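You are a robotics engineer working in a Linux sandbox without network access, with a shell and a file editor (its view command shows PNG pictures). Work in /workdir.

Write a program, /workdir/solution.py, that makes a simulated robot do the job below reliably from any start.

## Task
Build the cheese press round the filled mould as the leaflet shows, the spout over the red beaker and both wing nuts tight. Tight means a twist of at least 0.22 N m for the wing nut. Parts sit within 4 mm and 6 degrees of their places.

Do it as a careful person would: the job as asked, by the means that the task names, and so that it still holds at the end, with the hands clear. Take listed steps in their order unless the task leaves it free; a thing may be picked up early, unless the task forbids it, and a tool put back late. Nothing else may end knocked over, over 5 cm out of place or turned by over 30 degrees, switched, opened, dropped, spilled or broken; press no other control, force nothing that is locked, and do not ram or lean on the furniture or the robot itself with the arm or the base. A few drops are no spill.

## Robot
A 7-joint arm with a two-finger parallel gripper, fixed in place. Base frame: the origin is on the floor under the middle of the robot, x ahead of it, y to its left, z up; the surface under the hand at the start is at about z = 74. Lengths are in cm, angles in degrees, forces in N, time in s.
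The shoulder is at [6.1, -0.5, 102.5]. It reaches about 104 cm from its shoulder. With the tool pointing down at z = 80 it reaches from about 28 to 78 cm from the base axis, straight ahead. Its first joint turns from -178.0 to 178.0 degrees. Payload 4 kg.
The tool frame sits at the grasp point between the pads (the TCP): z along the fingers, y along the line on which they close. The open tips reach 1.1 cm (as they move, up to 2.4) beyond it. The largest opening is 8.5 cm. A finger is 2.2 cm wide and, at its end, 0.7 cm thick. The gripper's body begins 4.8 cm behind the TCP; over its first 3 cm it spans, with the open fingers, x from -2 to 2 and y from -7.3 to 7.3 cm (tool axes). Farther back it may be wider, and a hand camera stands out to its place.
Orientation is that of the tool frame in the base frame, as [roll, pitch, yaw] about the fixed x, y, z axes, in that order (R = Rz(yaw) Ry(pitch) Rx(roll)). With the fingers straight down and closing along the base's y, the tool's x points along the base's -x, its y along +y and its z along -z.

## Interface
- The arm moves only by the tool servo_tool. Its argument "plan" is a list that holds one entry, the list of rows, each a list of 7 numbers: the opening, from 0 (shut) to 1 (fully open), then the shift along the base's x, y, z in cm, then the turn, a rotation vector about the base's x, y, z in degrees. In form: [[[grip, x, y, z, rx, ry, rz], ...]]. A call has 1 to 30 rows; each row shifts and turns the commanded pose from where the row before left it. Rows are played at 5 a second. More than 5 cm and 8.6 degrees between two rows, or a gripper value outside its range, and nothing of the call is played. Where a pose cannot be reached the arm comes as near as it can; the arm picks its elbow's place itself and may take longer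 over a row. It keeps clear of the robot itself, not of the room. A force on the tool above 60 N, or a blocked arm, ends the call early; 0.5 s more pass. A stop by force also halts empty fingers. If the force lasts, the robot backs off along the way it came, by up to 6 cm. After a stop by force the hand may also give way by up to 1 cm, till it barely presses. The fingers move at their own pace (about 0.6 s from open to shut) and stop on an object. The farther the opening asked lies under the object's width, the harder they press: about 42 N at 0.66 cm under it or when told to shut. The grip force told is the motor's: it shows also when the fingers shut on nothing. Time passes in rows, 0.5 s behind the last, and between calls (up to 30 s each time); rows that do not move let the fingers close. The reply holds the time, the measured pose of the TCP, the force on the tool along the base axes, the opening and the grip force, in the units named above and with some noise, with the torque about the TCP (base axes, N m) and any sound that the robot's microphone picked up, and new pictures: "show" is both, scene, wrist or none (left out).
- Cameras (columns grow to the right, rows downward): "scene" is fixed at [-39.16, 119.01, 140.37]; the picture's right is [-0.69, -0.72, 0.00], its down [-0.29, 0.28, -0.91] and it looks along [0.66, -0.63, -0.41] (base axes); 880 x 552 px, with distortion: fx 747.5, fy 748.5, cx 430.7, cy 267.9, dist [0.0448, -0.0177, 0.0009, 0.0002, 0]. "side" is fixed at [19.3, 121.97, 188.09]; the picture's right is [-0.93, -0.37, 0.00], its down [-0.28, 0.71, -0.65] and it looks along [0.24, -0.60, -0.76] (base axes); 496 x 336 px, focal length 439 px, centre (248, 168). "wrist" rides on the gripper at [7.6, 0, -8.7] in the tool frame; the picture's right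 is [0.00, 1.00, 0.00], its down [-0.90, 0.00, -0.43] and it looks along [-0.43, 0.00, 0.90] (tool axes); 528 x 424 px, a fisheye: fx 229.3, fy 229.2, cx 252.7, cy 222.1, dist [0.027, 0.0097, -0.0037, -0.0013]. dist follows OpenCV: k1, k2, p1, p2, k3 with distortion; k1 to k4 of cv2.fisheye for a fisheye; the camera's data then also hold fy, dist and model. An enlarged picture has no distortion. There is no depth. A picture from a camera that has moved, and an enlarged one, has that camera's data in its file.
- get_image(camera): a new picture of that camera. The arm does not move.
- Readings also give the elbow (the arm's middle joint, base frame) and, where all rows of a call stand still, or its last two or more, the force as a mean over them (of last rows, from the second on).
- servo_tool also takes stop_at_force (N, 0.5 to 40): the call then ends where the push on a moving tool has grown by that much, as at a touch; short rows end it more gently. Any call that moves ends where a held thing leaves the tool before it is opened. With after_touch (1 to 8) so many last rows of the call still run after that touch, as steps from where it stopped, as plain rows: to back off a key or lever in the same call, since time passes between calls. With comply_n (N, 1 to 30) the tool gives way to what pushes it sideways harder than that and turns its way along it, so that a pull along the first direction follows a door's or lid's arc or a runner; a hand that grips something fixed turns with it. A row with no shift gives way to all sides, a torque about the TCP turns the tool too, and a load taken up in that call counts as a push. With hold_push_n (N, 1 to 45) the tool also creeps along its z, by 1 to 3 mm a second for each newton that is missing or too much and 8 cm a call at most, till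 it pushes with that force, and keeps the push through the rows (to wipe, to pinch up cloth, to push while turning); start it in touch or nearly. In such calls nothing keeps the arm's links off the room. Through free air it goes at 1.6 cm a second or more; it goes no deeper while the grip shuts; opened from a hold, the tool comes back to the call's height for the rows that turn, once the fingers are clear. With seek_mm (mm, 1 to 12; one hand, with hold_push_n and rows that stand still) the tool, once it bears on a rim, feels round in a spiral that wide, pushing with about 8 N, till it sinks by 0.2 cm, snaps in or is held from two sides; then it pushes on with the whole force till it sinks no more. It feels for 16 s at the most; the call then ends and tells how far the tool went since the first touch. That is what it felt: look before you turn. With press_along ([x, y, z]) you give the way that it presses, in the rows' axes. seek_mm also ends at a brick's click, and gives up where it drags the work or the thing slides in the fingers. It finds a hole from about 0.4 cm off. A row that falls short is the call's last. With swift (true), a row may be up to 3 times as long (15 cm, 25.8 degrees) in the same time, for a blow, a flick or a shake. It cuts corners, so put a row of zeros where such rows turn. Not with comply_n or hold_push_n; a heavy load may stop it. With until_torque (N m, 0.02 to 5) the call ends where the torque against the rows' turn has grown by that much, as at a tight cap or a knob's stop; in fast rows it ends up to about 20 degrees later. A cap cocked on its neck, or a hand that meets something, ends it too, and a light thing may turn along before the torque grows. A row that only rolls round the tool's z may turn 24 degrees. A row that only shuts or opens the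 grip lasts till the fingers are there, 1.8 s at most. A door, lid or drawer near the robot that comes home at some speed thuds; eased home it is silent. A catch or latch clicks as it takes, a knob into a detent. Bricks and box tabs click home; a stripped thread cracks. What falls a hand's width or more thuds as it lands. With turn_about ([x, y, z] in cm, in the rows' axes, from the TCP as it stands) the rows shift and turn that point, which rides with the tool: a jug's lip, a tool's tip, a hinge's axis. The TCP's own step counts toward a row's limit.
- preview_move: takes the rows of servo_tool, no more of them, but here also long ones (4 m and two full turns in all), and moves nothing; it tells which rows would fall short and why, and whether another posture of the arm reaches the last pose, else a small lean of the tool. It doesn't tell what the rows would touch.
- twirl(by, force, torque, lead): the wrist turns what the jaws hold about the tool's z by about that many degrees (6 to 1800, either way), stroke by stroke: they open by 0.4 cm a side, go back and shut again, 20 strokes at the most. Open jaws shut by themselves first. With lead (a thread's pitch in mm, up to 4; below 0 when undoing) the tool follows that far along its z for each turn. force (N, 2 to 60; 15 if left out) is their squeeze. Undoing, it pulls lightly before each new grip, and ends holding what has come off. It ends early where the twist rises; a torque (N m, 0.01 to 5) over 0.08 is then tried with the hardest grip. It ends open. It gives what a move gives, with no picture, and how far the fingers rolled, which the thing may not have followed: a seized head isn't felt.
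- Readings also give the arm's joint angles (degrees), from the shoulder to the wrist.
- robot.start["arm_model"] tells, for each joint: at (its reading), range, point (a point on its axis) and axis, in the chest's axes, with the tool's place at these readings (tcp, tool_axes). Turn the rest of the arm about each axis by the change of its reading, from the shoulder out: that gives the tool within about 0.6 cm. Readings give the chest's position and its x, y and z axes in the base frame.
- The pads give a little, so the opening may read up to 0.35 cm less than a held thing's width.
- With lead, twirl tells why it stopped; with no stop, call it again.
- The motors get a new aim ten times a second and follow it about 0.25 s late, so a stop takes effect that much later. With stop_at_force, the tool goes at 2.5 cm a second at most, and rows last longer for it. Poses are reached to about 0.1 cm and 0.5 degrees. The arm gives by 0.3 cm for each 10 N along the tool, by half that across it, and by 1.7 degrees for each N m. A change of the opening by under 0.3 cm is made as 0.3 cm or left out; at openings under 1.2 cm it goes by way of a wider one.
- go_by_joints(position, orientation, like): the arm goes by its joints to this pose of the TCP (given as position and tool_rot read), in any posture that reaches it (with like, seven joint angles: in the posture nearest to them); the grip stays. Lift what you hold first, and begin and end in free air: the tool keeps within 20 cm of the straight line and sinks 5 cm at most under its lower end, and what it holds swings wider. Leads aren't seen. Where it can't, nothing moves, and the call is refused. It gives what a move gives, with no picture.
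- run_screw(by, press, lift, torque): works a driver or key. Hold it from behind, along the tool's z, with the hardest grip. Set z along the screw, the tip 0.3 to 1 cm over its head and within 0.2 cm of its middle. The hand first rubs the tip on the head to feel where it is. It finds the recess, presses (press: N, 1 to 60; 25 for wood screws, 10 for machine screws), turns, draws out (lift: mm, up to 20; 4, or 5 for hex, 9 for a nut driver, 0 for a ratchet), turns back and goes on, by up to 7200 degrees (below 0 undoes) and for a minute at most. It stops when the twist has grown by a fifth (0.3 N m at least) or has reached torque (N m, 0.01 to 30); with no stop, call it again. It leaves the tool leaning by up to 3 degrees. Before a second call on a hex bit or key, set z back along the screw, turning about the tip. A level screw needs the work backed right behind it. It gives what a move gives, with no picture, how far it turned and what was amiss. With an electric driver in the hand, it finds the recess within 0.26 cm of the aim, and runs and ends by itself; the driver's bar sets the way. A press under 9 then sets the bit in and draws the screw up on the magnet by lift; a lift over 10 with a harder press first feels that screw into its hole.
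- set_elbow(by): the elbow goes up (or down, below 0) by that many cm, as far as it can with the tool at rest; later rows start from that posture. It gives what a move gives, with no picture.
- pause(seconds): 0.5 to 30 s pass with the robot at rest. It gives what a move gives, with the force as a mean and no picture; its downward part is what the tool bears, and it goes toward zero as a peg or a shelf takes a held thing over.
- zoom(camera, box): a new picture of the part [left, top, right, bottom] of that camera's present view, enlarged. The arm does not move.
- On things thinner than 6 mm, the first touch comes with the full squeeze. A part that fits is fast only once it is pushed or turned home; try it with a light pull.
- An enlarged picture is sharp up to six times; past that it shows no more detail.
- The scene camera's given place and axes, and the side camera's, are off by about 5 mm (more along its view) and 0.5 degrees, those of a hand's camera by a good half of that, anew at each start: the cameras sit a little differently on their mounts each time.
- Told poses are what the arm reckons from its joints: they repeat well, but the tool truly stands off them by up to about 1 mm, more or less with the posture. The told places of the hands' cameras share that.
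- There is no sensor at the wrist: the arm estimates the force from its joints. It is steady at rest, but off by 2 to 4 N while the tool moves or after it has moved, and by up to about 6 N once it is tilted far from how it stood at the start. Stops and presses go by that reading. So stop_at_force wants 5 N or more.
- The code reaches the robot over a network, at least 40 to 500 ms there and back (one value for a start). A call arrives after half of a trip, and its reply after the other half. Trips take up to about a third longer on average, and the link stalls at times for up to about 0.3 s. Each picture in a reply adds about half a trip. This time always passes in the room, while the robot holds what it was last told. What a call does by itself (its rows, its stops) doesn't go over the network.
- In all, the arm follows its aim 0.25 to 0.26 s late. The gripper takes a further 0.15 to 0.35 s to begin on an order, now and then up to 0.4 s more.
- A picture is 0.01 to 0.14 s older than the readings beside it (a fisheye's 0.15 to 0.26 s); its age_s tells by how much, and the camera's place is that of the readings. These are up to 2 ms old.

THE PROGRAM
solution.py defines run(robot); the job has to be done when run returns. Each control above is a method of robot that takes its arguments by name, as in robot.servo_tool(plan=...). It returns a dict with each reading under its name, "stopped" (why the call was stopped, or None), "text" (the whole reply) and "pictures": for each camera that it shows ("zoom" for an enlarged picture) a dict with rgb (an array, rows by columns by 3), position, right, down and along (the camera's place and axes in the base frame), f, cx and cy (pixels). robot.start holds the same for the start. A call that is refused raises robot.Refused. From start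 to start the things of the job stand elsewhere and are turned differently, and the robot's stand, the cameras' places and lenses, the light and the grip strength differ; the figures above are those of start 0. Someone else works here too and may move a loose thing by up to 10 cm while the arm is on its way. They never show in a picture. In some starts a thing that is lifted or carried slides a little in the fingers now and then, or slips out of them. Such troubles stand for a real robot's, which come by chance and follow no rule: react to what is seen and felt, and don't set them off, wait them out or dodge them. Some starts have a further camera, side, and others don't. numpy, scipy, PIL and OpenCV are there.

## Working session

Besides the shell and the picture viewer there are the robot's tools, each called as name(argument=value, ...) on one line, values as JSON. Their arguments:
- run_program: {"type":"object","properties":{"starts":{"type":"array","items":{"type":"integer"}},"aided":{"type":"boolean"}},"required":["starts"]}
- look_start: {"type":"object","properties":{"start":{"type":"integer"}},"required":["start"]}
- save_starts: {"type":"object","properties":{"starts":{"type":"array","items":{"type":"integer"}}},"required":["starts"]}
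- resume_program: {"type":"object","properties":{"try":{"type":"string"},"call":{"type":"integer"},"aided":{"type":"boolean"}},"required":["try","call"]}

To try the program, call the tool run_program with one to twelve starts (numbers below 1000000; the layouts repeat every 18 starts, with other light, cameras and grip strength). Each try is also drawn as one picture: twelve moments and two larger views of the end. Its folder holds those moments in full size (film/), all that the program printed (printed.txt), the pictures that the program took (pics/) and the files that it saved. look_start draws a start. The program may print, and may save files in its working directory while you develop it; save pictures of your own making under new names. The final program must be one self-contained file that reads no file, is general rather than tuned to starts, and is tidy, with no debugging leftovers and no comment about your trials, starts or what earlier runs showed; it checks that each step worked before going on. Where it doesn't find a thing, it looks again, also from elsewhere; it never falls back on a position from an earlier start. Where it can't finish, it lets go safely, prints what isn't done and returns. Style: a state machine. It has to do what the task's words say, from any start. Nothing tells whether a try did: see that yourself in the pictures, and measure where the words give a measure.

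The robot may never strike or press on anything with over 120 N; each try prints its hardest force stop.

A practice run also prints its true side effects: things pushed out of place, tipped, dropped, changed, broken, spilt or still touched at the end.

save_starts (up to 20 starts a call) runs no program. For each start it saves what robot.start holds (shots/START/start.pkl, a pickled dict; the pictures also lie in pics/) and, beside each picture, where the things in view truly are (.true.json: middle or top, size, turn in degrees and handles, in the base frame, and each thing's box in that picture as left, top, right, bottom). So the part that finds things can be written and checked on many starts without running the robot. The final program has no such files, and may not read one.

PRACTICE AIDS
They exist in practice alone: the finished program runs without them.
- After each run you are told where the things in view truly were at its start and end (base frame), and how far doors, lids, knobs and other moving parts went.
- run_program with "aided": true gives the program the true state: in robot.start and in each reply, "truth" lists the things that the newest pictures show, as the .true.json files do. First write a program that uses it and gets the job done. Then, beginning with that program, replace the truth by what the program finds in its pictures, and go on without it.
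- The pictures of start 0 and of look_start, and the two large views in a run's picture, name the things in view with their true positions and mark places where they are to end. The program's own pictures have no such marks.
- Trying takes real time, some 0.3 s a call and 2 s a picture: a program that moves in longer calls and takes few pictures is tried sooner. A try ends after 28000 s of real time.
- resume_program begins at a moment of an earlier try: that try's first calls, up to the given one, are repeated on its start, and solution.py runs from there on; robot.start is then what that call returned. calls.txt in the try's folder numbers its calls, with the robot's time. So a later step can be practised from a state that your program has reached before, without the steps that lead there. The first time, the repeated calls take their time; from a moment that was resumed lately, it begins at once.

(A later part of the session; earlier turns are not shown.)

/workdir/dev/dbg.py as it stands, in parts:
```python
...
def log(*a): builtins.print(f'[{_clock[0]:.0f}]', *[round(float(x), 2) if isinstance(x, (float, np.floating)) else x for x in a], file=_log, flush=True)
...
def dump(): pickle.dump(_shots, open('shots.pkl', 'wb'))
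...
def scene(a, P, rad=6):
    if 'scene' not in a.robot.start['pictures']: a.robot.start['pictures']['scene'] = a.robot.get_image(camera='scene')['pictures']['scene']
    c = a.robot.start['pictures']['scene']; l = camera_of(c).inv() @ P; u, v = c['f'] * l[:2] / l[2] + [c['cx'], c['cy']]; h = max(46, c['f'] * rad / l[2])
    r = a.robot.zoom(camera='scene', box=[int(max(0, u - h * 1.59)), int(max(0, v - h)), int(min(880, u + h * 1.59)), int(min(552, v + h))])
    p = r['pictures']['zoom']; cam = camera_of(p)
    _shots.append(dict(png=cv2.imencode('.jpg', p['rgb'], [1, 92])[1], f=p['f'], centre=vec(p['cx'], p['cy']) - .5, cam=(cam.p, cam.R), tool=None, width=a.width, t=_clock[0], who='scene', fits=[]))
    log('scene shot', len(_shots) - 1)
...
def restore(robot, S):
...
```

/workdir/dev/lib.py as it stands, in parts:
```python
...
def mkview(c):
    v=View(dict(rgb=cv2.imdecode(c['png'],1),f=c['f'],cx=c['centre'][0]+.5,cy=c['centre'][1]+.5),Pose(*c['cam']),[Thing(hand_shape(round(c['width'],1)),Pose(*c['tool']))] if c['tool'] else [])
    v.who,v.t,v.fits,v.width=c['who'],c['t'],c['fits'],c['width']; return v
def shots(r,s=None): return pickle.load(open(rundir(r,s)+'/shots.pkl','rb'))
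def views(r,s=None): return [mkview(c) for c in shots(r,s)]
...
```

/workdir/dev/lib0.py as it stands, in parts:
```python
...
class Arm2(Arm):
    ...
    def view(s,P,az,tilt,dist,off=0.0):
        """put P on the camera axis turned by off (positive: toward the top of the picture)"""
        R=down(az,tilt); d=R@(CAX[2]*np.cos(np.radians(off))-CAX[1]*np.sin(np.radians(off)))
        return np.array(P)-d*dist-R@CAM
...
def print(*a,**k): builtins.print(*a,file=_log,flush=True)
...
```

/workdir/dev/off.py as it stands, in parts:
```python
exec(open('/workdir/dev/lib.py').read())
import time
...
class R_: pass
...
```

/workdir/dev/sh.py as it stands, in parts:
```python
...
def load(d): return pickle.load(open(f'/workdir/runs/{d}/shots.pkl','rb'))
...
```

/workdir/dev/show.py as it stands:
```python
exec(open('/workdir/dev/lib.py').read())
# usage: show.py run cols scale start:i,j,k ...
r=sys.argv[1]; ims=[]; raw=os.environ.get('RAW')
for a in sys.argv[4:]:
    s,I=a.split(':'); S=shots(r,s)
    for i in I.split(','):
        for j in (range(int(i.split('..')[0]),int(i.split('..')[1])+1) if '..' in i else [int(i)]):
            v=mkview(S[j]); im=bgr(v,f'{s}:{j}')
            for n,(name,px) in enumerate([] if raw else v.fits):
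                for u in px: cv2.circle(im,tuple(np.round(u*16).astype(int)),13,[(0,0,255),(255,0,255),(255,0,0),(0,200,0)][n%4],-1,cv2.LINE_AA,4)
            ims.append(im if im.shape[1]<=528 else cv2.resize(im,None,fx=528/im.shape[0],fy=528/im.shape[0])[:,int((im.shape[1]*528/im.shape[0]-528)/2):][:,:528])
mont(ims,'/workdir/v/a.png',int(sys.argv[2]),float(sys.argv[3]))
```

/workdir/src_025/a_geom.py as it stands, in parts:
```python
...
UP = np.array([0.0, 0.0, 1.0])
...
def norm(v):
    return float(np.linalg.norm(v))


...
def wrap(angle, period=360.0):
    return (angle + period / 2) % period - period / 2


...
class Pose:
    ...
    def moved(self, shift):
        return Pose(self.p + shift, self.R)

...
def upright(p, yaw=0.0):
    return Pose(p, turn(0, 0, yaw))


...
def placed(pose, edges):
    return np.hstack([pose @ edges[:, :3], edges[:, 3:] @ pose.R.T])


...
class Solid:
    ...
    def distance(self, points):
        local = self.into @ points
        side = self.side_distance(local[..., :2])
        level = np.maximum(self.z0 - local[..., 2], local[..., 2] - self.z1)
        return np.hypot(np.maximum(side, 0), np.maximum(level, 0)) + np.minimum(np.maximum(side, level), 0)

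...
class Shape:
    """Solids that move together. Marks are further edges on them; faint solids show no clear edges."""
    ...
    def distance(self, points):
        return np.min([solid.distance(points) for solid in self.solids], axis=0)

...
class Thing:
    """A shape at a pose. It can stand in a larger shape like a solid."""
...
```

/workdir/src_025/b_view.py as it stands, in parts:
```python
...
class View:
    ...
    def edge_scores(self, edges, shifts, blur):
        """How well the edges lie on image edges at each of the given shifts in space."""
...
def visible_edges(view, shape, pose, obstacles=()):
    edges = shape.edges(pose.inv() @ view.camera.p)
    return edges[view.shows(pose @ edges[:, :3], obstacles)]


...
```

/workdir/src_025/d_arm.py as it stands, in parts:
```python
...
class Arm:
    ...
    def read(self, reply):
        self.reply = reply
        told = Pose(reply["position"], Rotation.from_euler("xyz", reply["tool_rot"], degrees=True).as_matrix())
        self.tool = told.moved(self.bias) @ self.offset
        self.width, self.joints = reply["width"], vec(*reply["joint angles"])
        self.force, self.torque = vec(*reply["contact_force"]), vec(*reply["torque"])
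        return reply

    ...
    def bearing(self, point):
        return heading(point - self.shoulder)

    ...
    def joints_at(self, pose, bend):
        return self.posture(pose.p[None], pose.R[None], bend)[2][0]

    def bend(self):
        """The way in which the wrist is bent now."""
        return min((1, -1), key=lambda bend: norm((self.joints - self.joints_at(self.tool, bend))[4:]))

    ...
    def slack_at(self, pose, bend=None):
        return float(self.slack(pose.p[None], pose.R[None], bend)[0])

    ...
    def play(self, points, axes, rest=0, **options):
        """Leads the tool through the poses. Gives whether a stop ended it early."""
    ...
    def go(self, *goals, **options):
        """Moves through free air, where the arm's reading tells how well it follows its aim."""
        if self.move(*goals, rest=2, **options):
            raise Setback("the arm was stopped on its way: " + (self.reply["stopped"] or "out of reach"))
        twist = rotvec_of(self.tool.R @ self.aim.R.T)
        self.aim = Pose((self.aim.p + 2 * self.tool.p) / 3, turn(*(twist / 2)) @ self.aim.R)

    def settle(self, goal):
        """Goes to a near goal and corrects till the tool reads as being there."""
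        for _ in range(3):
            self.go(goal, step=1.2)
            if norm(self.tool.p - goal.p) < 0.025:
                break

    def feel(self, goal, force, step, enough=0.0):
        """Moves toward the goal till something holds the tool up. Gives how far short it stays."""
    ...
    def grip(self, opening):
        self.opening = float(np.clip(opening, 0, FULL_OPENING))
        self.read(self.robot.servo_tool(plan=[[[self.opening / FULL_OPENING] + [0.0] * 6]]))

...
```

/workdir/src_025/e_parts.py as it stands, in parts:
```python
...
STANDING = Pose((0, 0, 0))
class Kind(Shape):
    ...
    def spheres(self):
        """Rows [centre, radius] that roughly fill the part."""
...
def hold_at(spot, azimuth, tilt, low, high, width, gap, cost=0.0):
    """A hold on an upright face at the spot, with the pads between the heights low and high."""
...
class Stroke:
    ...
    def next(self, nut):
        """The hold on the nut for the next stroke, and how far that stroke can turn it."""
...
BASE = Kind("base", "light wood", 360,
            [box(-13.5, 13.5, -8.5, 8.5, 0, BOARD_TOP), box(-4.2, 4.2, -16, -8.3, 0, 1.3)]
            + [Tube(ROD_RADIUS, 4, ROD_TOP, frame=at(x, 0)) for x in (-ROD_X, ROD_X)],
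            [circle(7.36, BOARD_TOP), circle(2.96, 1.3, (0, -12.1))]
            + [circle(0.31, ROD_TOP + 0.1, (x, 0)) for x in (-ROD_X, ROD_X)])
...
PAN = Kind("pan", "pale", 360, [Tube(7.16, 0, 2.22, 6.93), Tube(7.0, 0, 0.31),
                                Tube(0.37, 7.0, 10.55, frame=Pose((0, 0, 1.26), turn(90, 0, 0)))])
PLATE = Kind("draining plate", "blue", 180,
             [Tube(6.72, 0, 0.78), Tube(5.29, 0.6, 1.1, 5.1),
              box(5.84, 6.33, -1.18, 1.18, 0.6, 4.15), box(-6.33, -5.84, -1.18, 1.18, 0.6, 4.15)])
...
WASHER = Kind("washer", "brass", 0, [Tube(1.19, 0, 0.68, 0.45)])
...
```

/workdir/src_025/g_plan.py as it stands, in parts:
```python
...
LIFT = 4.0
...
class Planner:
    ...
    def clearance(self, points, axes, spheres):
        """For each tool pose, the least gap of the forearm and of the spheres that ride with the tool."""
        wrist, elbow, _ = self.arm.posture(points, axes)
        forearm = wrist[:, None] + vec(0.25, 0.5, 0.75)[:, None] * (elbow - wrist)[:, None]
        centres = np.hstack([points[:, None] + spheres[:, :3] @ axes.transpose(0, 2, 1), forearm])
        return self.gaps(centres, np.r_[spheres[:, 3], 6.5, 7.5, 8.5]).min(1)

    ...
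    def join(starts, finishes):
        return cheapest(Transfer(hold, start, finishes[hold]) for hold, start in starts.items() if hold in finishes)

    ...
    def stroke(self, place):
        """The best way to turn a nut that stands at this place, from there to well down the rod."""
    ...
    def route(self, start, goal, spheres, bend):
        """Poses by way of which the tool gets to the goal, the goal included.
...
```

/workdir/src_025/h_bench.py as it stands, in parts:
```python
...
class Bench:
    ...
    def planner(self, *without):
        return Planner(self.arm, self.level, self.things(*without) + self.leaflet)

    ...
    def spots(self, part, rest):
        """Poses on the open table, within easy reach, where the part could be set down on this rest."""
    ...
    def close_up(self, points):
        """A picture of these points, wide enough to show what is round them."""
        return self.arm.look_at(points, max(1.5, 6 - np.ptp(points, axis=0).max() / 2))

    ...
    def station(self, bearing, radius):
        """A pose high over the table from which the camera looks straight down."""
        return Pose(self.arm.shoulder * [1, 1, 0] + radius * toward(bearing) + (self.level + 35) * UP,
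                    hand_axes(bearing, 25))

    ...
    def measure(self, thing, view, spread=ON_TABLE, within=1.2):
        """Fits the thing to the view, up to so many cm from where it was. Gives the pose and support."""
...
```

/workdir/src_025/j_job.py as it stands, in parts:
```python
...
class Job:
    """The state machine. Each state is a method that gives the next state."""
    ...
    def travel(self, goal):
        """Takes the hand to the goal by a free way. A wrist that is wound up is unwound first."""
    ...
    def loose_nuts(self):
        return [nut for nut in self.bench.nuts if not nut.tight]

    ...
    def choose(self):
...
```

```bash
cd /workdir; cat > dev/e12.py <<'EOF'
def run(robot):
    try:
        j = Job(robot); st = j.start
        while st != j.choose: st = st()
        a, b = j.arm, j.bench
        part = [t for t in b.loose if t.kind is WASHER][0]
        spot = next(b.spots(part, STANDING)).p
        log('spot', spot, b.level)
        a.grip(2.4)
        for tilt in (0, 18, 34, 50, -30):
            h = hold_at((0, 0), 0, tilt, 0.0, 0.8, 2.4, 1.8)
            T = upright(spot, a.bearing(spot)) @ h.tool
            j.travel(T.moved(2 * UP)); a.settle(T.moved(0.4 * UP))
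            rows = []
            for dz in np.arange(0.3, -0.75, -0.1):
                a.play(np.array([a.aim.p, T.p + dz * UP]), np.array([T.R, T.R]), rest=3)
                rows.append(f'{dz:.1f}:{a.tool.p[2]-T.p[2]:.2f}/{a.force[2]:.1f}')
                if len(rows) == 1: f0 = a.force[2]
                if a.force[2] - f0 > 9: break
            log('PROBE', tilt, a.width, *rows)
            a.go(T.moved(4 * UP))
        for tilt, dz in ((18, .2), (18, .1), (18, 0), (18, -.1), (34, .1), (34, 0), (34, -.15), (2, .2)):
            h = hold_at((0, 0), 0, tilt, 0.12, 0.8, 2.4, 1.8); h.tool = h.tool.moved(dz * UP)
            a.grip(h.opening)
            part.pose = upright(part.pose.p, a.bearing(part.pose.p))
            j.travel((part.pose @ h.tool).moved(4 * UP))
            old = part.pose.p
            part.pose, sup = b.measure(part, b.close_up(part.points), within=2.5)
            part.pose = upright(part.pose.p, a.bearing(part.pose.p))
            g = part.pose @ h.tool
            a.settle(g.moved(4 * UP)); a.feel(g, 9, .5, enough=.2); a.grip(1.4)
            log('WASHER', tilt, dz, 'moved before', part.pose.p - old, 'w', a.width, a.reply['finger_force'], 'F', a.force)
            b.close_up(part.points); scene(a, part.pose.p, 4)
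            a.grip(h.opening); a.go(g.moved(4 * UP))
    except Exception: log(traceback.format_exc()[-900:])
    dump()
EOF
cat build.sh; ./build.sh dev/e12.py
```

```text
#!/bin/bash
cd /workdir
if [ -z "$1" ]; then cat src/*.py > solution.py; else cat src/*.py dev/dbg.py "$@" > solution.py; fi
python3 -m py_compile solution.py
```

run_program(starts=[47])

```text
start 47: the program ran to its end; ended at 151 s after 117 calls; force stops 0; side effects: none; picture: runs/026_start47/film.png
truly, at the start (base frame, cm): cheese press base middle [66.7, 25.0, 85.6], turned -86.0 degrees; whey beaker middle [79.8, 66.2, 75.8], turned 20.0 degrees; whey pan middle [71.3, 50.6, 75.1], turned -86.0 degrees; draining plate middle [60.1, 73.7, 76.1], turned -100.0 degrees; filled cheese mould middle [53.1, 48.3, 77.3], turned 36.0 degrees; cheese follower middle [82.7, -18.3, 75.8], turned 154.0 degrees; pusher block middle [48.2, 35.6, 75.7], turned -26.0 degrees; pressure bar middle [73.9, 5.7, 74.9], turned -1.0 degrees; top bar middle [63.0, -1.8, 74.8], turned -3.0 degrees; gauge rod middle [53.2, -9.0, 79.4], turned -100.0 degrees; spring cup middle [48.8, 12.7, 74.6], turned 80.0 degrees; press spring middle [72.5, -25.6, 75.8], turned -163.0 degrees; thick washer middle [69.2, -11.3, 74.4], turned 139.0 degrees; spring cup middle [64.3, -21.5, 74.6], turned -59.0 degrees; press spring middle [55.3, 4.8, 75.8], turned 156.0 degrees; thick washer middle [78.6, -8.0, 74.4], turned -62.0 degrees
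truly, at the end (base frame, cm): cheese press base middle [66.7, 25.0, 85.6], turned -86.0 degrees; whey beaker middle [79.8, 66.2, 75.8], turned 20.0 degrees; whey pan middle [71.3, 50.6, 75.1], turned -86.0 degrees; draining plate middle [60.1, 73.7, 76.1], turned -100.0 degrees; filled cheese mould middle [53.1, 48.3, 77.3], turned 36.0 degrees; cheese follower middle [82.7, -18.3, 75.8], turned 154.0 degrees; pusher block middle [48.2, 35.6, 75.7], turned -26.0 degrees; pressure bar middle [73.9, 5.7, 74.9], turned -1.0 degrees; top bar middle [63.0, -1.8, 74.8], turned -3.0 degrees; gauge rod middle [53.2, -9.0, 79.4], turned -100.0 degrees; spring cup middle [48.8, 12.7, 74.6], turned 80.0 degrees; press spring middle [72.5, -25.6, 75.8], turned -163.0 degrees; thick washer middle [69.2, -11.3, 74.4], turned 139.0 degrees; spring cup middle [64.3, -21.5, 74.6], turned -59.0 degrees; press spring middle [55.3, 4.8, 75.8], turned 156.0 degrees; thick washer middle [78.6, -8.0, 74.4], turned -62.0 degrees
```

```bash
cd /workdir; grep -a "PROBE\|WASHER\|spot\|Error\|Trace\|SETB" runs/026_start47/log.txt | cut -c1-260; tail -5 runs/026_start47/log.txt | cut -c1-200
```

```text
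[53] spot [ 60. -33.  74.] 74.0
[80] PROBE 0 2.35 0.3:0.39/-0.2 0.2:0.21/-0.1 0.1:0.13/0.8 -0.0:0.02/1.0 -0.1:-0.10/0.7 -0.2:-0.12/2.3 -0.3:-0.12/3.4 -0.4:-0.13/5.0 -0.5:-0.13/6.5 -0.6:-0.13/8.0 -0.7:-0.13/9.5
[103] PROBE 18 2.35 0.3:0.30/1.4 0.2:0.21/1.4 0.1:0.08/1.6 -0.0:0.01/1.7 -0.1:-0.11/0.8 -0.2:-0.11/3.3 -0.3:-0.11/5.3 -0.4:-0.12/6.8 -0.5:-0.12/6.9 -0.6:-0.12/8.5 -0.7:-0.12/10.0
[125] PROBE 34 2.35 0.3:0.29/0.5 0.2:0.19/0.7 0.1:0.12/1.0 -0.0:-0.01/0.8 -0.1:-0.08/1.0 -0.2:-0.08/3.3 -0.3:-0.09/5.3 -0.4:-0.09/6.9 -0.5:-0.09/8.5 -0.6:-0.09/10.1
[149] PROBE 50 2.35 0.3:0.29/-0.8 0.2:0.21/-0.9 0.1:0.07/-1.0 -0.0:-0.01/-0.6 -0.1:-0.09/0.0 -0.2:-0.10/2.2 -0.3:-0.11/4.0 -0.4:-0.11/5.3 -0.5:-0.11/6.9 -0.6:-0.11/8.3
[150] SETBACK found no free way for the arm
[150] Traceback (most recent call last):
    ~~~~~~~~^^^^^^^^^^^^^^^^^
  File "solution.py", line 1478, in travel
    raise Setback("found no free way for the arm")
<run_path>.Setback: found no free way for the arm
```

```bash
cd /workdir; sed -n 335,458p runs/025_start45/log.txt | grep -av "found \(beaker\|gauge h\)" | cut -c1-170 | grep -av "fit measure_base\|fit fit_base\|fit add" | head -110
```

```text
[757]   feel short 0.41 off mm [-0.28 -0.1   4.15] F [ 0.6 -0.1  2.5]
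[760] == wing nut cost 2.1 tilt 22 az 120->59 [-0.   -0.43  2.95]
[763]      loose route 1
[770]      q [  8  50 -25  84 176 -50 -83] [ 22  47   0  85 153 -54 -65] 1
[770]   fit approach wing nut #155 sup 0.67 [50.01 30.96 74.04] yaw 30.17 lean 0.0
[770]   fit approach wing nut #155 sup 0.38 [50.01 30.96 74.04] yaw 19.10 lean 0.0
[770]   fit approach wing nut #155 sup 0.34 [50.   30.96 74.04] yaw 41.96 lean 0.0
[777]   feel short 0.0 off mm [-0.32 -0.2   0.1 ] F [-1.   0.2  0.3]
[779]   grip 3.5 4.49 28.5
[781]   fit measure_held wing nut #156 sup 0.71 [49.98 30.96 78.05] yaw 30.41 lean 0.1
[781]   fit measure_held wing nut #156 sup 0.64 [50.08 30.75 77.1 ] yaw 30.45 lean 0.3
[781]     held d [0.01 0.02 0.  ] [-0.16 -0.04  0.09]
[781]      loose route 2
[788]      q [  19   44   18   52  149  -74 -122] [  12   44    0   51  163  -71 -129] 2
[788]   fit measure_held wing nut #157 sup 0.79 [71.47 22.64 98.51] yaw -30.85 lean 0.2
[788]   fit measure_held wing nut #157 sup 0.81 [71.47 22.65 98.55] yaw -30.89 lean 0.4
[788]     held d [ 0.03 -0.   -0.  ] [-0.1  -0.41  0.13]
[788]   fit measure_mouth mouth #159 sup 0.87 [-0.01 -0.04  0.  ] yaw -0.00 lean 0.0
[788]      loose route 1
[791]      q [  20   46   19   47  148  -75 -124] [  13   46    0   47  163  -72 -131] 1
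[800]   feel short 0.72 off mm [-0.35  0.29  7.21] F [-1.9  1.7 -0.2]
[803]   STOP None ['out of reach, approached as far as the arm can: row 9 (row 9: joint 7 at its end (1 is at the shoulder); short by 0.1 cm and 8.0 degrees)'] [  51.4   
[806]   STOP None ['out of reach, approached as far as the arm can: row 1 (row 1: joint 7 at its end (1 is at the shoulder); short by 0.4 cm and 0.0 degrees)'] [  51.1   
[806] SETBACK the arm was stopped on its way: out of reach
[806] RECOVER the arm was stopped on its way: out of reach
[810]   STOP None ['out of reach, approached as far as the arm can: row 1 (row 1: joint 7 at its end (1 is at the shoulder); short by 0.5 cm and 0.0 degrees)'] [  51.    
[811]      loose route 2
[829]   REBEND [ 25.   3.   5. 100.  -0.  52.   0.] [ 49.24  16.11 108.97] None
[831]      q [14 16  4 84 -2 55  2] [12 17  0 84 -1 55  1] 1
[834]      q [20 16  0 84  0 55  0] [20 16  0 84  0 54  0] 1
[839]      q [ 15   3   3 100  -1  52   1] [ 12   3   0 100   0  51   1] 1
[839]   found wing nut [ 58.19 -18.43  74.92] yaw -65 lean 90 #168
[846]      q [ -6   3  21 101  -2  52   2] [-25   3   0 100   0  52   0] 1
[852]      q [ 32   4 -17 100   2  51  -2] [ 48   3   0 101   0  51  -1] 1
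[858]      q [ 17 -17   2 117   1  55   0] [ 14 -17   0 117   0  54   1] 1
[863]      q [ -7 -19  19 117  12  56 -14] [-35 -17   0 117   0  54   0] 1
[870]      q [ 35 -17 -13 117  -8  55  10] [ 55 -17   0 117   0  54   0] 1
[876]      q [25 22 -8 76  4 57 -3] [30 22  0 76  0 57  0] 1
[882]      q [-7 25  6 72 -4 59  3] [-10  25   0  72   0  59   0] 1
[888]      q [16 16 -6 84  3 55 -2] [20 16  0 84  0 54 -1] 1
[892]      q [  9   3  -2 100   0  52   0] [ 12   3   0 100   0  51   0] 1
[898]      q [-11   3  16 101  -2  52   1] [-25   3   0 100   0  51   0] 1
[905]      q [ 28   4 -21 100   3  52  -3] [ 48   3   0 100   1  51  -1] 1
[910]      q [ 13 -17  -1 117  -1  55   1] [ 15 -17   0 117   0  54   0] 1
[910] == wing nut cost 38.1 tilt -30 az 205->-60 [0.   1.77 2.46]
[920]      q [-36  41   0 107 -60  30 -67] [-36  41   0 107 -60  30 -67] 1
[920]   fit approach wing nut #220 sup 0.62 [ 57.88 -18.62  74.92] yaw -65.30 lean 90.0
[920]   fit approach wing nut #220 sup 0.45 [ 57.93 -18.61  74.92] yaw -64.25 lean 90.0
[920]   fit approach wing nut #220 sup 0.43 [ 57.92 -18.59  74.92] yaw -66.92 lean 90.0
[928]   feel short 0.0 off mm [ 0.17 -0.43 -0.41] F [-1.1  1.9  1.5]
[929]   grip 3.5 4.49 29.0
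[932]   fit measure_held wing nut #221 sup 0.73 [ 57.95 -18.57  78.9 ] yaw -65.11 lean 91.2
[932]   fit measure_held wing nut #221 sup 0.73 [ 57.97 -18.56  78.89] yaw -65.12 lean 91.5
[932]     held d [ 0.02 -0.    0.  ] [ 0.12 -1.26 -0.14]
[938]      q [  74   75   34   59   21   82 -124] [  61   72    0   57   49   92 -139] 2
[938]   fit measure_held wing nut #222 sup 0.72 [52.07 30.97 77.82] yaw 30.33 lean 0.9
[938]   fit measure_held wing nut #222 sup 0.80 [52.09 30.92 77.63] yaw 30.28 lean 0.4
[938]     held d [-0.03 -0.    0.01] [ 0.17 -0.17 -0.2 ]
[941]   feel short 0.0 off mm [ 0.17  0.1  -0.53] F [-0.6  0.1  0.9]
[943]   feel short 0.33 off mm [ 0.27 -0.2   3.27] F [0.6 0.1 2.3]
[947] == wing nut cost 2.1 tilt 22 az 120->59 [-0.   -0.43  2.95]
[948]      loose route 1
[956]      q [ 55  69  74  83 100 -95 -37] [ 22  49   0  81 153 -56 -65] 1
[958]   fit approach wing nut #223 sup 0.63 [51.94 31.   74.04] yaw 30.39 lean 0.0
[958]   fit approach wing nut #223 sup 0.35 [51.95 31.02 74.04] yaw 18.12 lean 0.0
[958]   fit approach wing nut #223 sup 0.39 [51.96 31.04 74.04] yaw 42.27 lean 0.0
[966]   feel short 0.0 off mm [-0.19 -0.19 -0.85] F [-2.2  0.9 -0.5]
[968]   grip 3.5 4.49 29.0
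[970]   fit measure_held wing nut #224 sup 0.72 [51.99 31.   77.96] yaw 30.42 lean 0.5
[970]   fit measure_held wing nut #224 sup 0.64 [52.09 30.79 77.01] yaw 30.45 lean 0.4
[970]     held d [-0.01  0.03 -0.01] [-0.13 -0.22 -0.03]
[970]      loose route 2
[976]      q [  26   46   37   52  135  -78 -116] [  12   44    0   51  163  -70 -129] 2
[976]   fit measure_held wing nut #225 sup 0.77 [71.47 22.47 98.19] yaw -30.68 lean 1.9
[976]   fit measure_held wing nut #225 sup 0.75 [71.46 22.46 98.22] yaw -30.69 lean 2.9
[976]     held d [ 0.01  0.03 -0.01] [-0.06 -2.1  -0.04]
[976]   fit measure_mouth mouth #227 sup 0.68 [ 0.02 -0.03  0.  ] yaw -0.00 lean 0.0
[980]      q [  25   47   34   50  135  -77 -118] [  13   45    0   49  162  -70 -129] 1
[990]   feel short 1.98 off mm [ 1.41  2.58 19.57] F [-0.8  1.7  1.7]
[991] SETBACK the wing nut does not meet the tip of its rod
[991] RECOVER the wing nut does not meet the tip of its rod
[996]      q [  26   44   35   56  134  -74 -114] [  11   42    0   55  160  -66 -126] 1
[996]   fit measure_held wing nut #228 sup 0.22 [71.67 22.87 98.33] yaw -30.62 lean 3.7
[996]   fit measure_held wing nut #228 sup 0.44 [71.34 22.35 97.65] yaw -30.63 lean 7.6
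[996]     held d [-1.07  0.    0.2 ] [-0.01  4.41 -0.01]
[996]   fit measure_mouth mouth #230 sup 0.73 [ 0.   -0.03  0.  ] yaw -0.00 lean 0.0
[996]      loose route 1
[1000]      q [  25   52   37   36  137  -86 -126] [  15   51    0   35  167  -81 -135] 1
[1009]   feel short 0.51 off mm [-0.49  0.16  5.11] F [-1.5  2.2  1.5]
[1013]   STOP None ['out of reach, approached as far as the arm can: row 8 (row 8: joint 7 at its end (1 is at the shoulder); short by 0.1 cm and 7.0 degrees)'] [  44.4  
[1015]   STOP None ['out of reach, approached as far as the arm can: row 2 (row 2: joint 7 at its end (1 is at the shoulder); short by 0.9 cm and 1.0 degrees)'] [  44.   
[1015] SETBACK the arm was stopped on its way: out of reach
[1015] RECOVER the arm was stopped on its way: out of reach
[1019]   STOP None ['out of reach, approached as far as the arm can: row 1 (row 1: joint 7 at its end (1 is at the shoulder); short by 0.5 cm and 0.0 degrees)'] [  44.1  
[1020]      loose route 1
[1039]   REBEND [ 26.   3.   7. 101.  -0.  51.   0.] [ 49.3   15.91 108.97] None
[1041]      q [19 17 10 84 -5 56  4] [12 17  0 83  0 55  0] 1
[1044]      q [25 16  7 84 -3 55  2] [20 17  0 84  0 55  0] 1
[1050]      q [ 21   3  10 101  -1  52   1] [ 12   3   0 100   0  51   0] 1
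[1055]      q [  0   3  27 101  -3  52   3] [-25   3   0 100   0  51   0] 1
[1062]      q [ 37   4 -12 100   1  52  -1] [ 48   3   0 100   0  51   0] 1
[1068]      q [ 24 -17   6 117   3  55  -3] [ 15 -17   0 117  -1  54   1] 1
[1073]      q [  1 -20  24 117  15  57 -17] [-35 -17   0 117   0  55   1] 1
[1080]      q [ 43 -17  -8 116  -4  56   5] [ 55 -16   0 117   1  55  -1] 1
[1086]      q [30 22  0 76  0 57  0] [30 22  0 76  0 57  0] 1
[1093]      q [-2 25 14 72 -8 59  6] [-10  25   0  72   0  59   0] 1
[1098]      q [22 16  2 84 -1 54  1] [20 16  0 84  0 54  0] 1
[1103]      q [ 16   3   5 101  -1  51   1] [ 12   3   0 101   0  51   0] 1
[1108]      q [ -4   3  23 101  -2  52   2] [-25   3   0 100   0  51   0] 1
[1115]      q [ 34   4 -15 100   2  52  -2] [ 48   3   0 100   0  52   0] 1
```

```bash
cd /workdir; grep -a " pan " runs/025_start37/log.txt | cut -c1-150; for s in 40 52; do grep -a -B7 -A3 "SETBACK found no free" runs/025_start$s/log.txt | cut -c1-190; done; grep -a "found pan" runs/025_*/log.txt | cut -c1-120 | awk -F: '!s[$1]++'; python3 dev/show.py 025 3 0.6 37:21,22,59,60,61,63
```

```text
[11]   fit add pan #22 sup 0.78 [73.83 43.96 73.86] yaw 0.45 lean 0.0
[11]   found pan [73.83 43.96 73.86] yaw 0 lean 0 #22
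[116] == pan cost 7.1 tilt 10 az -30->244 [-3.75 -5.98  3.29]
[124]   fit approach pan #59 sup 0.73 [73.94 44.15 73.86] yaw 0.74 lean 0.0
[134]   fit measure_held pan #60 sup 0.69 [73.89 44.03 77.74] yaw 0.62 lean 0.4
[134]   fit measure_held pan #60 sup 0.72 [73.91 44.01 77.9 ] yaw 0.74 lean 0.5
[143]   fit measure_held pan #61 sup 0.72 [76.8  16.68 79.81] yaw -85.82 lean 0.2
[143]   fit measure_held pan #61 sup 0.72 [76.81 16.68 79.81] yaw -85.81 lean 0.3
[157]   fit release pan #64 sup 0.67 [69.92 19.87 78.31] yaw -85.83 lean 0.2
[1163]   grip 3.5 4.49 20.1
[1171]   fit measure_nut wing nut #205 sup 0.53 [62.91 14.65 96.33] yaw 10.56 lean 1.7
[1171] S near tips z 22.347 turned 179 lag 2 False
[1178]   grip 3.5 4.49 20.4
[1185]   fit measure_nut wing nut #206 sup 0.73 [62.91 14.68 96.27] yaw -176.91 lean 0.6
[1185] S near tips z 22.282 turned 187 lag -5 False
[1188]      loose route None
[1188] SETBACK found no free way for the arm
[1188] RECOVER found no free way for the arm
[1199]      q [-31  22 -76  94  33  58 -27] [24  8  0 95  0 51  0] 1
[1199]   fit fit_base base #207 sup 0.95 [62.43 24.78 73.99] yaw -87.44 lean 0.0
[938]   grip 3.5 4.45 19.3
[945]   fit measure_nut wing nut #187 sup 0.74 [64.67  9.9  96.27] yaw 3.27 lean 0.5
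[945] S near tips z 22.343 turned 181 lag -0 False
[951]   grip 3.5 4.45 20.1
[958]   fit measure_nut wing nut #188 sup 0.76 [64.7   9.86 96.21] yaw -176.84 lean 0.4
[958] S near tips z 22.280 turned 180 lag -0 False
[961]      loose route None
[961] SETBACK found no free way for the arm
[961] RECOVER found no free way for the arm
[970]      q [-25  15 -55  93  19  54 -16] [19  8  0 95  0 52  0] 1
[970]   fit fit_base base #189 sup 0.97 [64.64 19.88 73.93] yaw -90.07 lean 0.0
runs/025_start31/log.txt:[12]   found pan [63.91 41.46 74.  ] yaw -98 lean 0 #20
runs/025_start33/log.txt:[11]   found pan [65.2  41.78 74.  ] yaw 93 lean 0 #19
runs/025_start37/log.txt:[11]   found pan [73.83 43.96 73.86] yaw 0 lean 0 #22
runs/025_start38/log.txt:[10]   found pan [73.84 50.78 74.01] yaw -64 lean 0 #19
runs/025_start39/log.txt:[40]   found pan [78.42 45.19 73.98] yaw -108 lean 0 #30
runs/025_start40/log.txt:[39]   found pan [66.85 52.51 74.1 ] yaw 132 lean 0 #30
runs/025_start42/log.txt:[12]   found pan [70.15 40.83 74.  ] yaw -90 lean 0 #20
runs/025_start44/log.txt:[24]   found pan [51.25 52.66 73.94] yaw -87 lean 0 #33
runs/025_start45/log.txt:[12]   found pan [72.94 43.22 74.11] yaw -88 lean 0 #20
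runs/025_start46/log.txt:[12]   found pan [68.48 49.99 74.01] yaw -101 lean 0 #18
runs/025_start47/log.txt:[32]   found pan [73.18 50.67 73.98] yaw -86 lean 0 #31
runs/025_start52/log.txt:[10]   found pan [70.12 43.5  74.01] yaw -96 lean 0 #17
```

View /workdir/v/a.png

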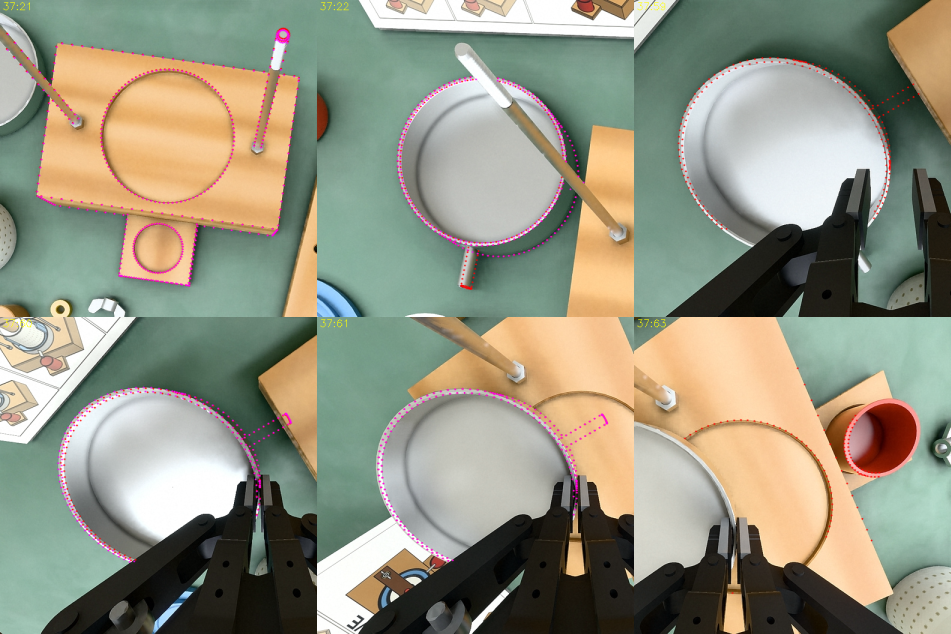

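```bash
cd /workdir; cat dev/off.py; sed -n 185,233p src/a_geom.py; cat > dev/k1.py <<'EOF'
exec(open('/workdir/dev/lib.py').read())
import re
PAN.key=Shape(PAN.solids[2:]); PLATE.key=Shape(PLATE.solids[2:])
def score(view,kind,pose,obst):
    E=visible_edges(view,kind,pose,obst); E=E[kind.key.distance(E[:,:3])<0.05]
    return (view.edge_scores(placed(pose,E),np.zeros((1,3)),1.5)[0]-0.3)*len(E) if len(E) else 0, len(E)
for d in sorted(glob.glob('/workdir/runs/02[25]_start*')):
    L=open(d+'/log.txt',errors='ignore').read(); S=pickle.load(open(d+'/shots.pkl','rb'))
    m=re.search(r'offset .* base \[(.*?)\] (\S+)',L); base=Thing(BASE,upright(np.array(m[1].split(),float),float(m[2])))
    out=[]
    for who,name,kind in (('add','pan',PAN),('release','pan',PAN),('add','draining plate',PLATE),('release','draining plate',PLATE)):
        m=re.search(rf'fit {who} {name} #(\d+) sup (\S+) \[(.*?)\] yaw (\S+)',L)
        if not m: continue
        v=mkview(S[int(m[1])]); p=np.array(m[3].split(),float); y=float(m[4])
        Y=np.arange(0,kind.period,2); R=np.array([score(v,kind,upright(p,y+a),[base]) for a in Y]); b=R[:,0].argmax()
        far=abs(wrap(Y-Y[b],kind.period))>12
        out.append(f'{wrap(Y[b],kind.period):4.0f} {R[b,0]:5.1f}/{R[far,0].max():4.1f} n{R[b,1]:3.0f}')
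    print(d[-11:],' | '.join(out))
EOF
python3 dev/k1.py
```

```text
exec(open('/workdir/dev/lib.py').read())
import time
_d=open('/workdir/dev/dbg.py').read()
exec(_d[_d.index('_KINDS = '):_d.index("_wrap(Job, 'choose'")])
class R_: pass
def snap(s,i=0,run=None):
    ds=[d for d in sorted(glob.glob(f'/workdir/runs/{run or "*"}_start{s}')) if os.path.exists(d+'/states.pkl')]
    return pickle.load(open(ds[-1]+'/states.pkl','rb'))[i]
def offline(s,i=0,run=None): return restore(R_(),snap(s,i,run))
def tilt_of(R): return np.degrees(np.arcsin(R[2,0]))


class Shape:
    """Solids that move together. Marks are further edges on them; faint solids show no clear edges."""

    def __init__(self, solids, marks=(), faint=()):
        self.solids, self.marks, self.clear = solids + list(faint), list(marks), solids

    @cached_property
    def points(self):
        return np.vstack([solid.points for solid in self.solids])

    @cached_property
    def bounds(self):
        return self.points.min(0), self.points.max(0)

    def distance(self, points):
        return np.min([solid.distance(points) for solid in self.solids], axis=0)

    def hides(self, eye, points):
        return np.any([np.zeros(len(points), bool)] + [solid.hides(eye, points) for solid in self.solids], axis=0)

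    def edges(self, eye):
        """The edges that the eye sees."""
        edges = np.vstack([solid.edges(eye) for solid in self.clear] + self.marks)
        return edges[~self.hides(eye, edges[:, :3])]


class Thing:
    """A shape at a pose. It can stand in a larger shape like a solid."""

    def __init__(self, kind, pose):
        self.kind, self.pose = kind, pose

    @property
    def points(self):
        return self.pose @ self.kind.points

    def distance(self, points):
        return self.kind.distance(self.pose.inv() @ points)

    def hides(self, eye, points):
        into = self.pose.inv()
        return self.kind.hides(into @ eye, into @ points)

    def edges(self, eye):
        return placed(self.pose, self.kind.edges(self.pose.inv() @ eye))


022_start18    0   7.6/ 0.3 n 39 |    0   4.4/ 0.3 n 11 |    0  18.2/-7.4 n 98 |    0  29.6/ 3.3 n101
022_start19    0  10.2/ 2.0 n 39 |    0   4.3/ 0.3 n 11 |    0  23.2/-6.5 n116 |    0  11.7/-1.1 n 84
022_start21    0  10.7/-3.6 n 39 |    0   4.3/ 0.0 n 11 |    0  12.7/-3.7 n 99 |    0  30.0/ 2.4 n100
022_start23    0  10.8/-1.4 n 39 |    0  11.0/ 3.1 n 35 |    0  18.7/ 2.3 n107 |    0  23.5/ 3.7 n101
022_start24    0   9.3/-1.4 n 39 |    0   4.0/ 0.0 n 11 |    0  14.3/-2.9 n 98 |    0  31.0/ 2.0 n105
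022_start25    0   4.2/-0.2 n 39 |   -6   4.5/ 0.5 n 11 |    0  17.5/-7.6 n100 |    0  24.5/ 3.2 n 92
022_start30    0  10.0/ 2.9 n 40 |    0   4.6/ 0.0 n 11 |    0  15.1/-5.8 n 98 |    0  32.1/ 4.1 n 99
022_start31    0   8.5/ 1.4 n 33 |    0   4.4/ 0.0 n 12 |    0  20.1/-7.7 n 98 |    0  19.7/ 0.4 n 84
022_start32    0   9.5/ 0.7 n 39 |    0   4.4/ 0.0 n 11 |    0  21.4/-4.1 n 98 |    0  31.9/ 2.6 n102
022_start33    0   4.1/-4.4 n 30 |    0  12.5/ 4.7 n 28 |    0  18.6/-5.6 n 98 |    0  36.0/ 9.7 n105
022_start34    0   9.4/ 0.8 n 39 |    0   4.1/ 0.2 n 11 |    0  12.0/-6.5 n 99 |    0  31.3/ 2.6 n103
022_start35    0   9.4/ 0.2 n 39 |    0   4.4/ 0.1 n 11 |    0  15.7/-10.6 n 98 |    0  31.4/ 2.6 n105
025_start31    0   8.3/ 0.6 n 33 |    0   4.5/ 0.0 n 11 |    0  19.6/-7.5 n 98 |    0  17.2/-0.3 n 84
025_start33    0   4.1/-4.6 n 30 |    0  12.1/ 3.4 n 28 |    0  18.2/-5.6 n 98 |    0  35.6/ 9.0 n105
025_start37  -92   7.3/ 2.3 n 39 | -160   0.0/ 0.0 n  0 |    0  25.1/-5.7 n116 |    0  12.8/ 0.9 n 84
025_start38    0  11.0/-6.2 n 39 |   90   3.2/ 2.7 n 18 |    0  17.1/-8.4 n 98 |    0  28.4/ 8.6 n101
025_start39    0   9.5/-4.6 n 39 |    0   4.4/ 0.0 n 11 |    0  14.1/-1.2 n100 |    0  26.1/ 0.4 n104
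025_start40    0   5.9/-7.0 n 28 |    0  13.7/ 6.2 n 26 |    0  16.8/-8.1 n 98 |    0  29.2/ 2.8 n 99
025_start42    0   9.1/-1.4 n 39 |    0   4.2/ 0.0 n 12 |    0  16.0/-1.9 n 98 |    0  31.8/ 3.1 n 99
025_start44    2   9.6/-2.0 n 39 |    0  10.9/ 0.5 n 39 |    0  19.8/-2.9 n 98 |    0  31.6/ 3.4 n 98
025_start45    0   8.5/-6.2 n 39 |    0   3.7/ 0.3 n  9 |    0  16.5/-7.0 n109 |    0  34.0/ 2.3 n106
025_start46    0   7.9/-1.7 n 35 |    0   4.5/ 0.0 n 11 |    0  15.8/-1.5 n 98 |    0  16.3/ 0.1 n 84
025_start47    0   9.6/-4.7 n 39 |    0   4.4/ 0.3 n 11 |    0  13.1/-7.0 n 98 |    0  31.3/ 2.3 n103
025_start52    0   9.5/ 1.1 n 39 |    0   3.1/ 0.0 n 11 |    0  13.9/-5.9 n 99 |    0  31.7/ 1.0 n100
```

```bash
cd /workdir; cat > dev/k2.py <<'EOF'
exec(open('/workdir/dev/off.py').read())
def states(s): return pickle.load(open(f'/workdir/runs/025_start{s}/states.pkl','rb'))
for s,t in ((45,760),(45,947),(40,1188),(52,961)):
    S=states(s); i=min(range(len(S)),key=lambda i:abs(S[i]['t']-t)); j=restore(R_(),S[i]); a,b=j.arm,j.bench
    st=j.choose()
    if st==j.approach:
        tr=j.transfer; a.width=tr.hold.opening; goal=(tr.source@tr.hold.tool).moved(tr.lift*UP)
    else:
        nut=j.part=max(j.loose_nuts(), key=lambda nut: nut.pose.p[2] - 0.01 * norm(nut.pose.p - a.tool.p))
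        h=nut.stroke.next(nut.pose)[0]; a.width=h.opening; goal=(nut.pose@h.tool).moved(LIFT*UP)
    print(s,S[i]['t'],a.joints,a.bend(),'goal',goal.p,a.joints_at(goal,1),'slack',a.slack_at(goal,1),a.slack_at(goal,-1),'start slack',a.slack_at(a.aim,1))
    pl=b.planner(None); print('  room',pl.clearance(np.array([a.aim.p,goal.p]),np.array([a.aim.R,goal.R]),j.spheres()), [j.route(goal,k) and len(j.route(goal,k)) for k in (1,None)])
    for B in (a.bearing(a.aim.p),a.bearing(goal.p)):
        a.aim=b.station(B,46); a.joints=a.joints_at(a.aim,1); print('  from station',[j.route(goal,k) and len(j.route(goal,k)) for k in (1,None)])
EOF
python3 dev/k2.py; grep -ac "loose route" runs/025_*/log.txt; grep -a -A1 "fit release" runs/02[25]_*/log.txt | grep -a "fit release" | awk '{print $1,$4,$5}' | sed 's/:\[[0-9]*\]//' | sort | uniq -c | sort -k1nr | awk '$1>2'
```

```text
45 760.1 [  70.5   70.3   19.5   62.5   31.9   83.4 -131.7] 1 goal [50.22 30.62 80.99] [ 22.37  47.36   0.    85.29 -27.42  53.72 115.29] slack 9.928129872550546 -3.144314385866764 start slack 3.717859467281073
  room [3.11 3.18] [None, 1]
  from station [1, 1]
  from station [1, 1]
45 946.8 [  74.1   74.1   33.7   59.3   20.3   81.  -123.5] 1 goal [52.22 30.62 80.99] [ 21.59  49.27   0.    80.84 -26.47  56.26 114.52] slack 10.120595981688474 -3.3836531328544197 start slack 4.163972219159888
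  room [3.02 3.18] [None, 1]
  from station [1, 1]
  from station [1, 1]
40 1187.5 [  -0.2   44.7  -38.8   49.9   26.1   92.1 -109.9] 1 goal [ 62.02  34.78 103.59] [ 31.85  60.42   0.     8.54  -0.   111.04  84.16] slack -0.500361288655256 -9.999999999999993 start slack 6.019509092780748
  room [3.15 3.09] [None, None]
  from station [None, None]
  from station [None, None]
52 960.5 [   0.1   43.9  -25.8   47.4   17.6   91.6 -104.9] 1 goal [ 64.74  30.03 103.53] [ 27.07  60.51   0.     8.42   0.   111.07  83.35] slack -0.5055419956005949 -9.999999999999986 start slack 5.534882183232753
  room [3.08 3.09] [None, None]
  from station [None, None]
  from station [None, None]
runs/025_start31/log.txt:1
runs/025_start33/log.txt:2
runs/025_start37/log.txt:1
runs/025_start38/log.txt:1
runs/025_start39/log.txt:1
runs/025_start40/log.txt:3
runs/025_start42/log.txt:3
runs/025_start44/log.txt:1
runs/025_start45/log.txt:8
runs/025_start46/log.txt:1
runs/025_start47/log.txt:3
runs/025_start52/log.txt:2
```

```bash
cd /workdir; grep -a "fit approach follower" runs/02[25]_*/log.txt | cut -c6-110; grep -a "found follower" runs/025_start{39,45}/log.txt | cut -c6-110; for s in 33 40 42 47; do echo "## $s"; grep -a -A1 "loose route" runs/025_start$s/log.txt | grep -a " q " | cut -c1-100 | tail -n +2; done
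```

```text
022_start18/log.txt:[226]   fit approach follower #63 sup 0.92 [ 77.   -18.97  74.  ] yaw -17.95 lean 0.0
022_start19/log.txt:[375]   fit approach follower #123 sup 0.89 [ 77.13 -16.02  73.86] yaw -13.29 lean 0.
022_start21/log.txt:[232]   fit approach follower #89 sup 1.00 [ 89.64 -11.45  74.  ] yaw -0.39 lean 0.0
022_start23/log.txt:[194]   fit approach follower #66 sup 1.00 [ 81.7  -29.76  74.  ] yaw -28.70 lean 0.0
022_start24/log.txt:[243]   fit approach follower #62 sup 0.94 [ 79.49 -29.54  74.  ] yaw -13.62 lean 0.0
022_start25/log.txt:[244]   fit approach follower #91 sup 1.00 [ 71.72 -25.04  74.01] yaw -12.03 lean 0.0
022_start30/log.txt:[205]   fit approach follower #65 sup 0.92 [ 69.59 -12.91  74.  ] yaw -29.22 lean 0.0
022_start31/log.txt:[227]   fit approach follower #70 sup 0.94 [ 73.56 -32.19  73.96] yaw -26.36 lean 0.0
022_start32/log.txt:[258]   fit approach follower #74 sup 0.96 [ 76.11 -14.79  74.  ] yaw -13.81 lean 0.0
022_start33/log.txt:[199]   fit approach follower #63 sup 1.00 [ 84.22 -16.52  74.  ] yaw -10.70 lean 0.0
022_start34/log.txt:[205]   fit approach follower #68 sup 0.94 [ 62.43 -28.76  74.  ] yaw 2.97 lean 0.0
022_start35/log.txt:[279]   fit approach follower #93 sup 0.98 [ 54.49 -32.69  73.93] yaw -32.23 lean 0.0
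025_start31/log.txt:[229]   fit approach follower #74 sup 0.99 [ 73.59 -32.2   74.  ] yaw -32.86 lean 0.0
025_start33/log.txt:[202]   fit approach follower #64 sup 1.00 [ 84.21 -16.5   74.  ] yaw -16.95 lean 0.0
025_start37/log.txt:[236]   fit approach follower #77 sup 0.92 [ 77.26 -15.95  74.  ] yaw -14.83 lean 0.0
025_start38/log.txt:[241]   fit approach follower #96 sup 1.00 [ 88.26 -12.35  73.92] yaw -16.93 lean 0.0
025_start39/log.txt:[256]   fit approach follower #73 sup 0.43 [ 89.72 -11.39  74.  ] yaw -10.68 lean 0.0
025_start39/log.txt:[323]   fit approach follower #114 sup 0.02 [ 89.61 -11.53  74.04] yaw -13.26 lean 0.
025_start39/log.txt:[399]   fit approach follower #156 sup 0.30 [ 89.46 -11.67  74.04] yaw -28.88 lean 0.
025_start40/log.txt:[316]   fit approach follower #97 sup 0.90 [ 71.74 -17.31  73.99] yaw -13.58 lean 0.0
025_start42/log.txt:[240]   fit approach follower #65 sup 0.89 [ 79.44 -29.38  74.  ] yaw -29.03 lean 0.0
025_start44/log.txt:[232]   fit approach follower #109 sup 1.00 [ 63.45 -11.12  73.94] yaw -14.35 lean 0.
025_start45/log.txt:[235]   fit approach follower #63 sup 0.00 [ 92.6  -22.23  74.  ] yaw -12.27 lean 0.0
025_start45/log.txt:[278]   fit approach follower #88 sup 1.00 [ 92.52 -22.22  74.04] yaw -12.69 lean 0.0
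025_start46/log.txt:[235]   fit approach follower #67 sup 0.94 [ 79.5  -17.78  74.01] yaw -15.78 lean 0.0
025_start47/log.txt:[322]   fit approach follower #99 sup 0.94 [ 82.69 -18.33  74.04] yaw -15.67 lean 0.0
025_start52/log.txt:[190]   fit approach follower #67 sup 0.99 [ 62.49 -28.81  74.  ] yaw -0.15 lean 0.0
025_start39/log.txt:[12]   found follower [ 89.73 -11.69  74.  ] yaw 1 lean 0 #15
025_start39/log.txt:[270]   found follower [ 89.75 -11.47  74.04] yaw 2 lean 0 #89
025_start39/log.txt:[348]   found follower [ 89.22 -11.39  74.04] yaw 1 lean 0 #131
025_start45/log.txt:[12]   found follower [ 92.77 -22.18  74.  ] yaw 1 lean 0 #16
025_start45/log.txt:[250]   found follower [ 92.68 -22.08  74.04] yaw 1 lean 0 #79
## 33
## 40
## 42
## 47
```

```bash
cd /workdir; RAW=1 python3 dev/show.py 025 3 0.6 39:73,114,156 45:63,88 38:96; for s in 33 40 42 47; do echo "## $s"; grep -a -B1 -A1 "loose route" runs/025_start$s/log.txt | cut -c1-100 | tail -n +4; done
```

```text
## 33
--
[1423] K near lean 0 slope 0 z 22.155 | 0.22 F1 w4.47 N19 L5.7 | 0.25 F1 w4.47 N19 L5.6 | 0.32 F1 w4
[1425]      loose route 1
[1428] FINISHED [0.32, 0.35]
## 40
--
[1185] S near tips z 22.282 turned 187 lag -5 False
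[1188]      loose route None
[1188] SETBACK found no free way for the arm
--
[1622] K far lean 8 slope 0 z 22.123 | 0.17 F2 w4.49 N21 L4.6 | 0.39 F1 w4.49 N21 L4.8 True
[1625]      loose route 1
[1630] FINISHED [0.39, 0.41]
## 42
--
[181] == mould cost 0.0 tilt 2 az 44->27 [4.85 0.04 7.02]
[183]      loose route 1
[201]   REBEND [ 25.   3.   6. 101.  -0.  51.   0.] [ 49.34  15.45 108.82] None
--
[1454] K far lean 22 slope 0 z 22.097 | 0.29 F1 w4.48 N23 L5.2 | 0.35 F1 w4.48 N25 L5.1 True
[1456]      loose route 1
[1463] FINISHED [0.35, 0.45]
## 47
--
[266] == mould cost 0.0 tilt 2 az 44->34 [4.85 0.04 7.02]
[268]      loose route 1
[285]   REBEND [ 32.   3.   6. 101.  -1.  51.   1.] [ 47.14  20.35 108.96] None
--
[1519]   feel short 0.0 off mm [-0.3   0.18  0.79] F [ 0.  -0.8  3.4]
[1523]      loose route 1
[1535] cpu 159.19
```

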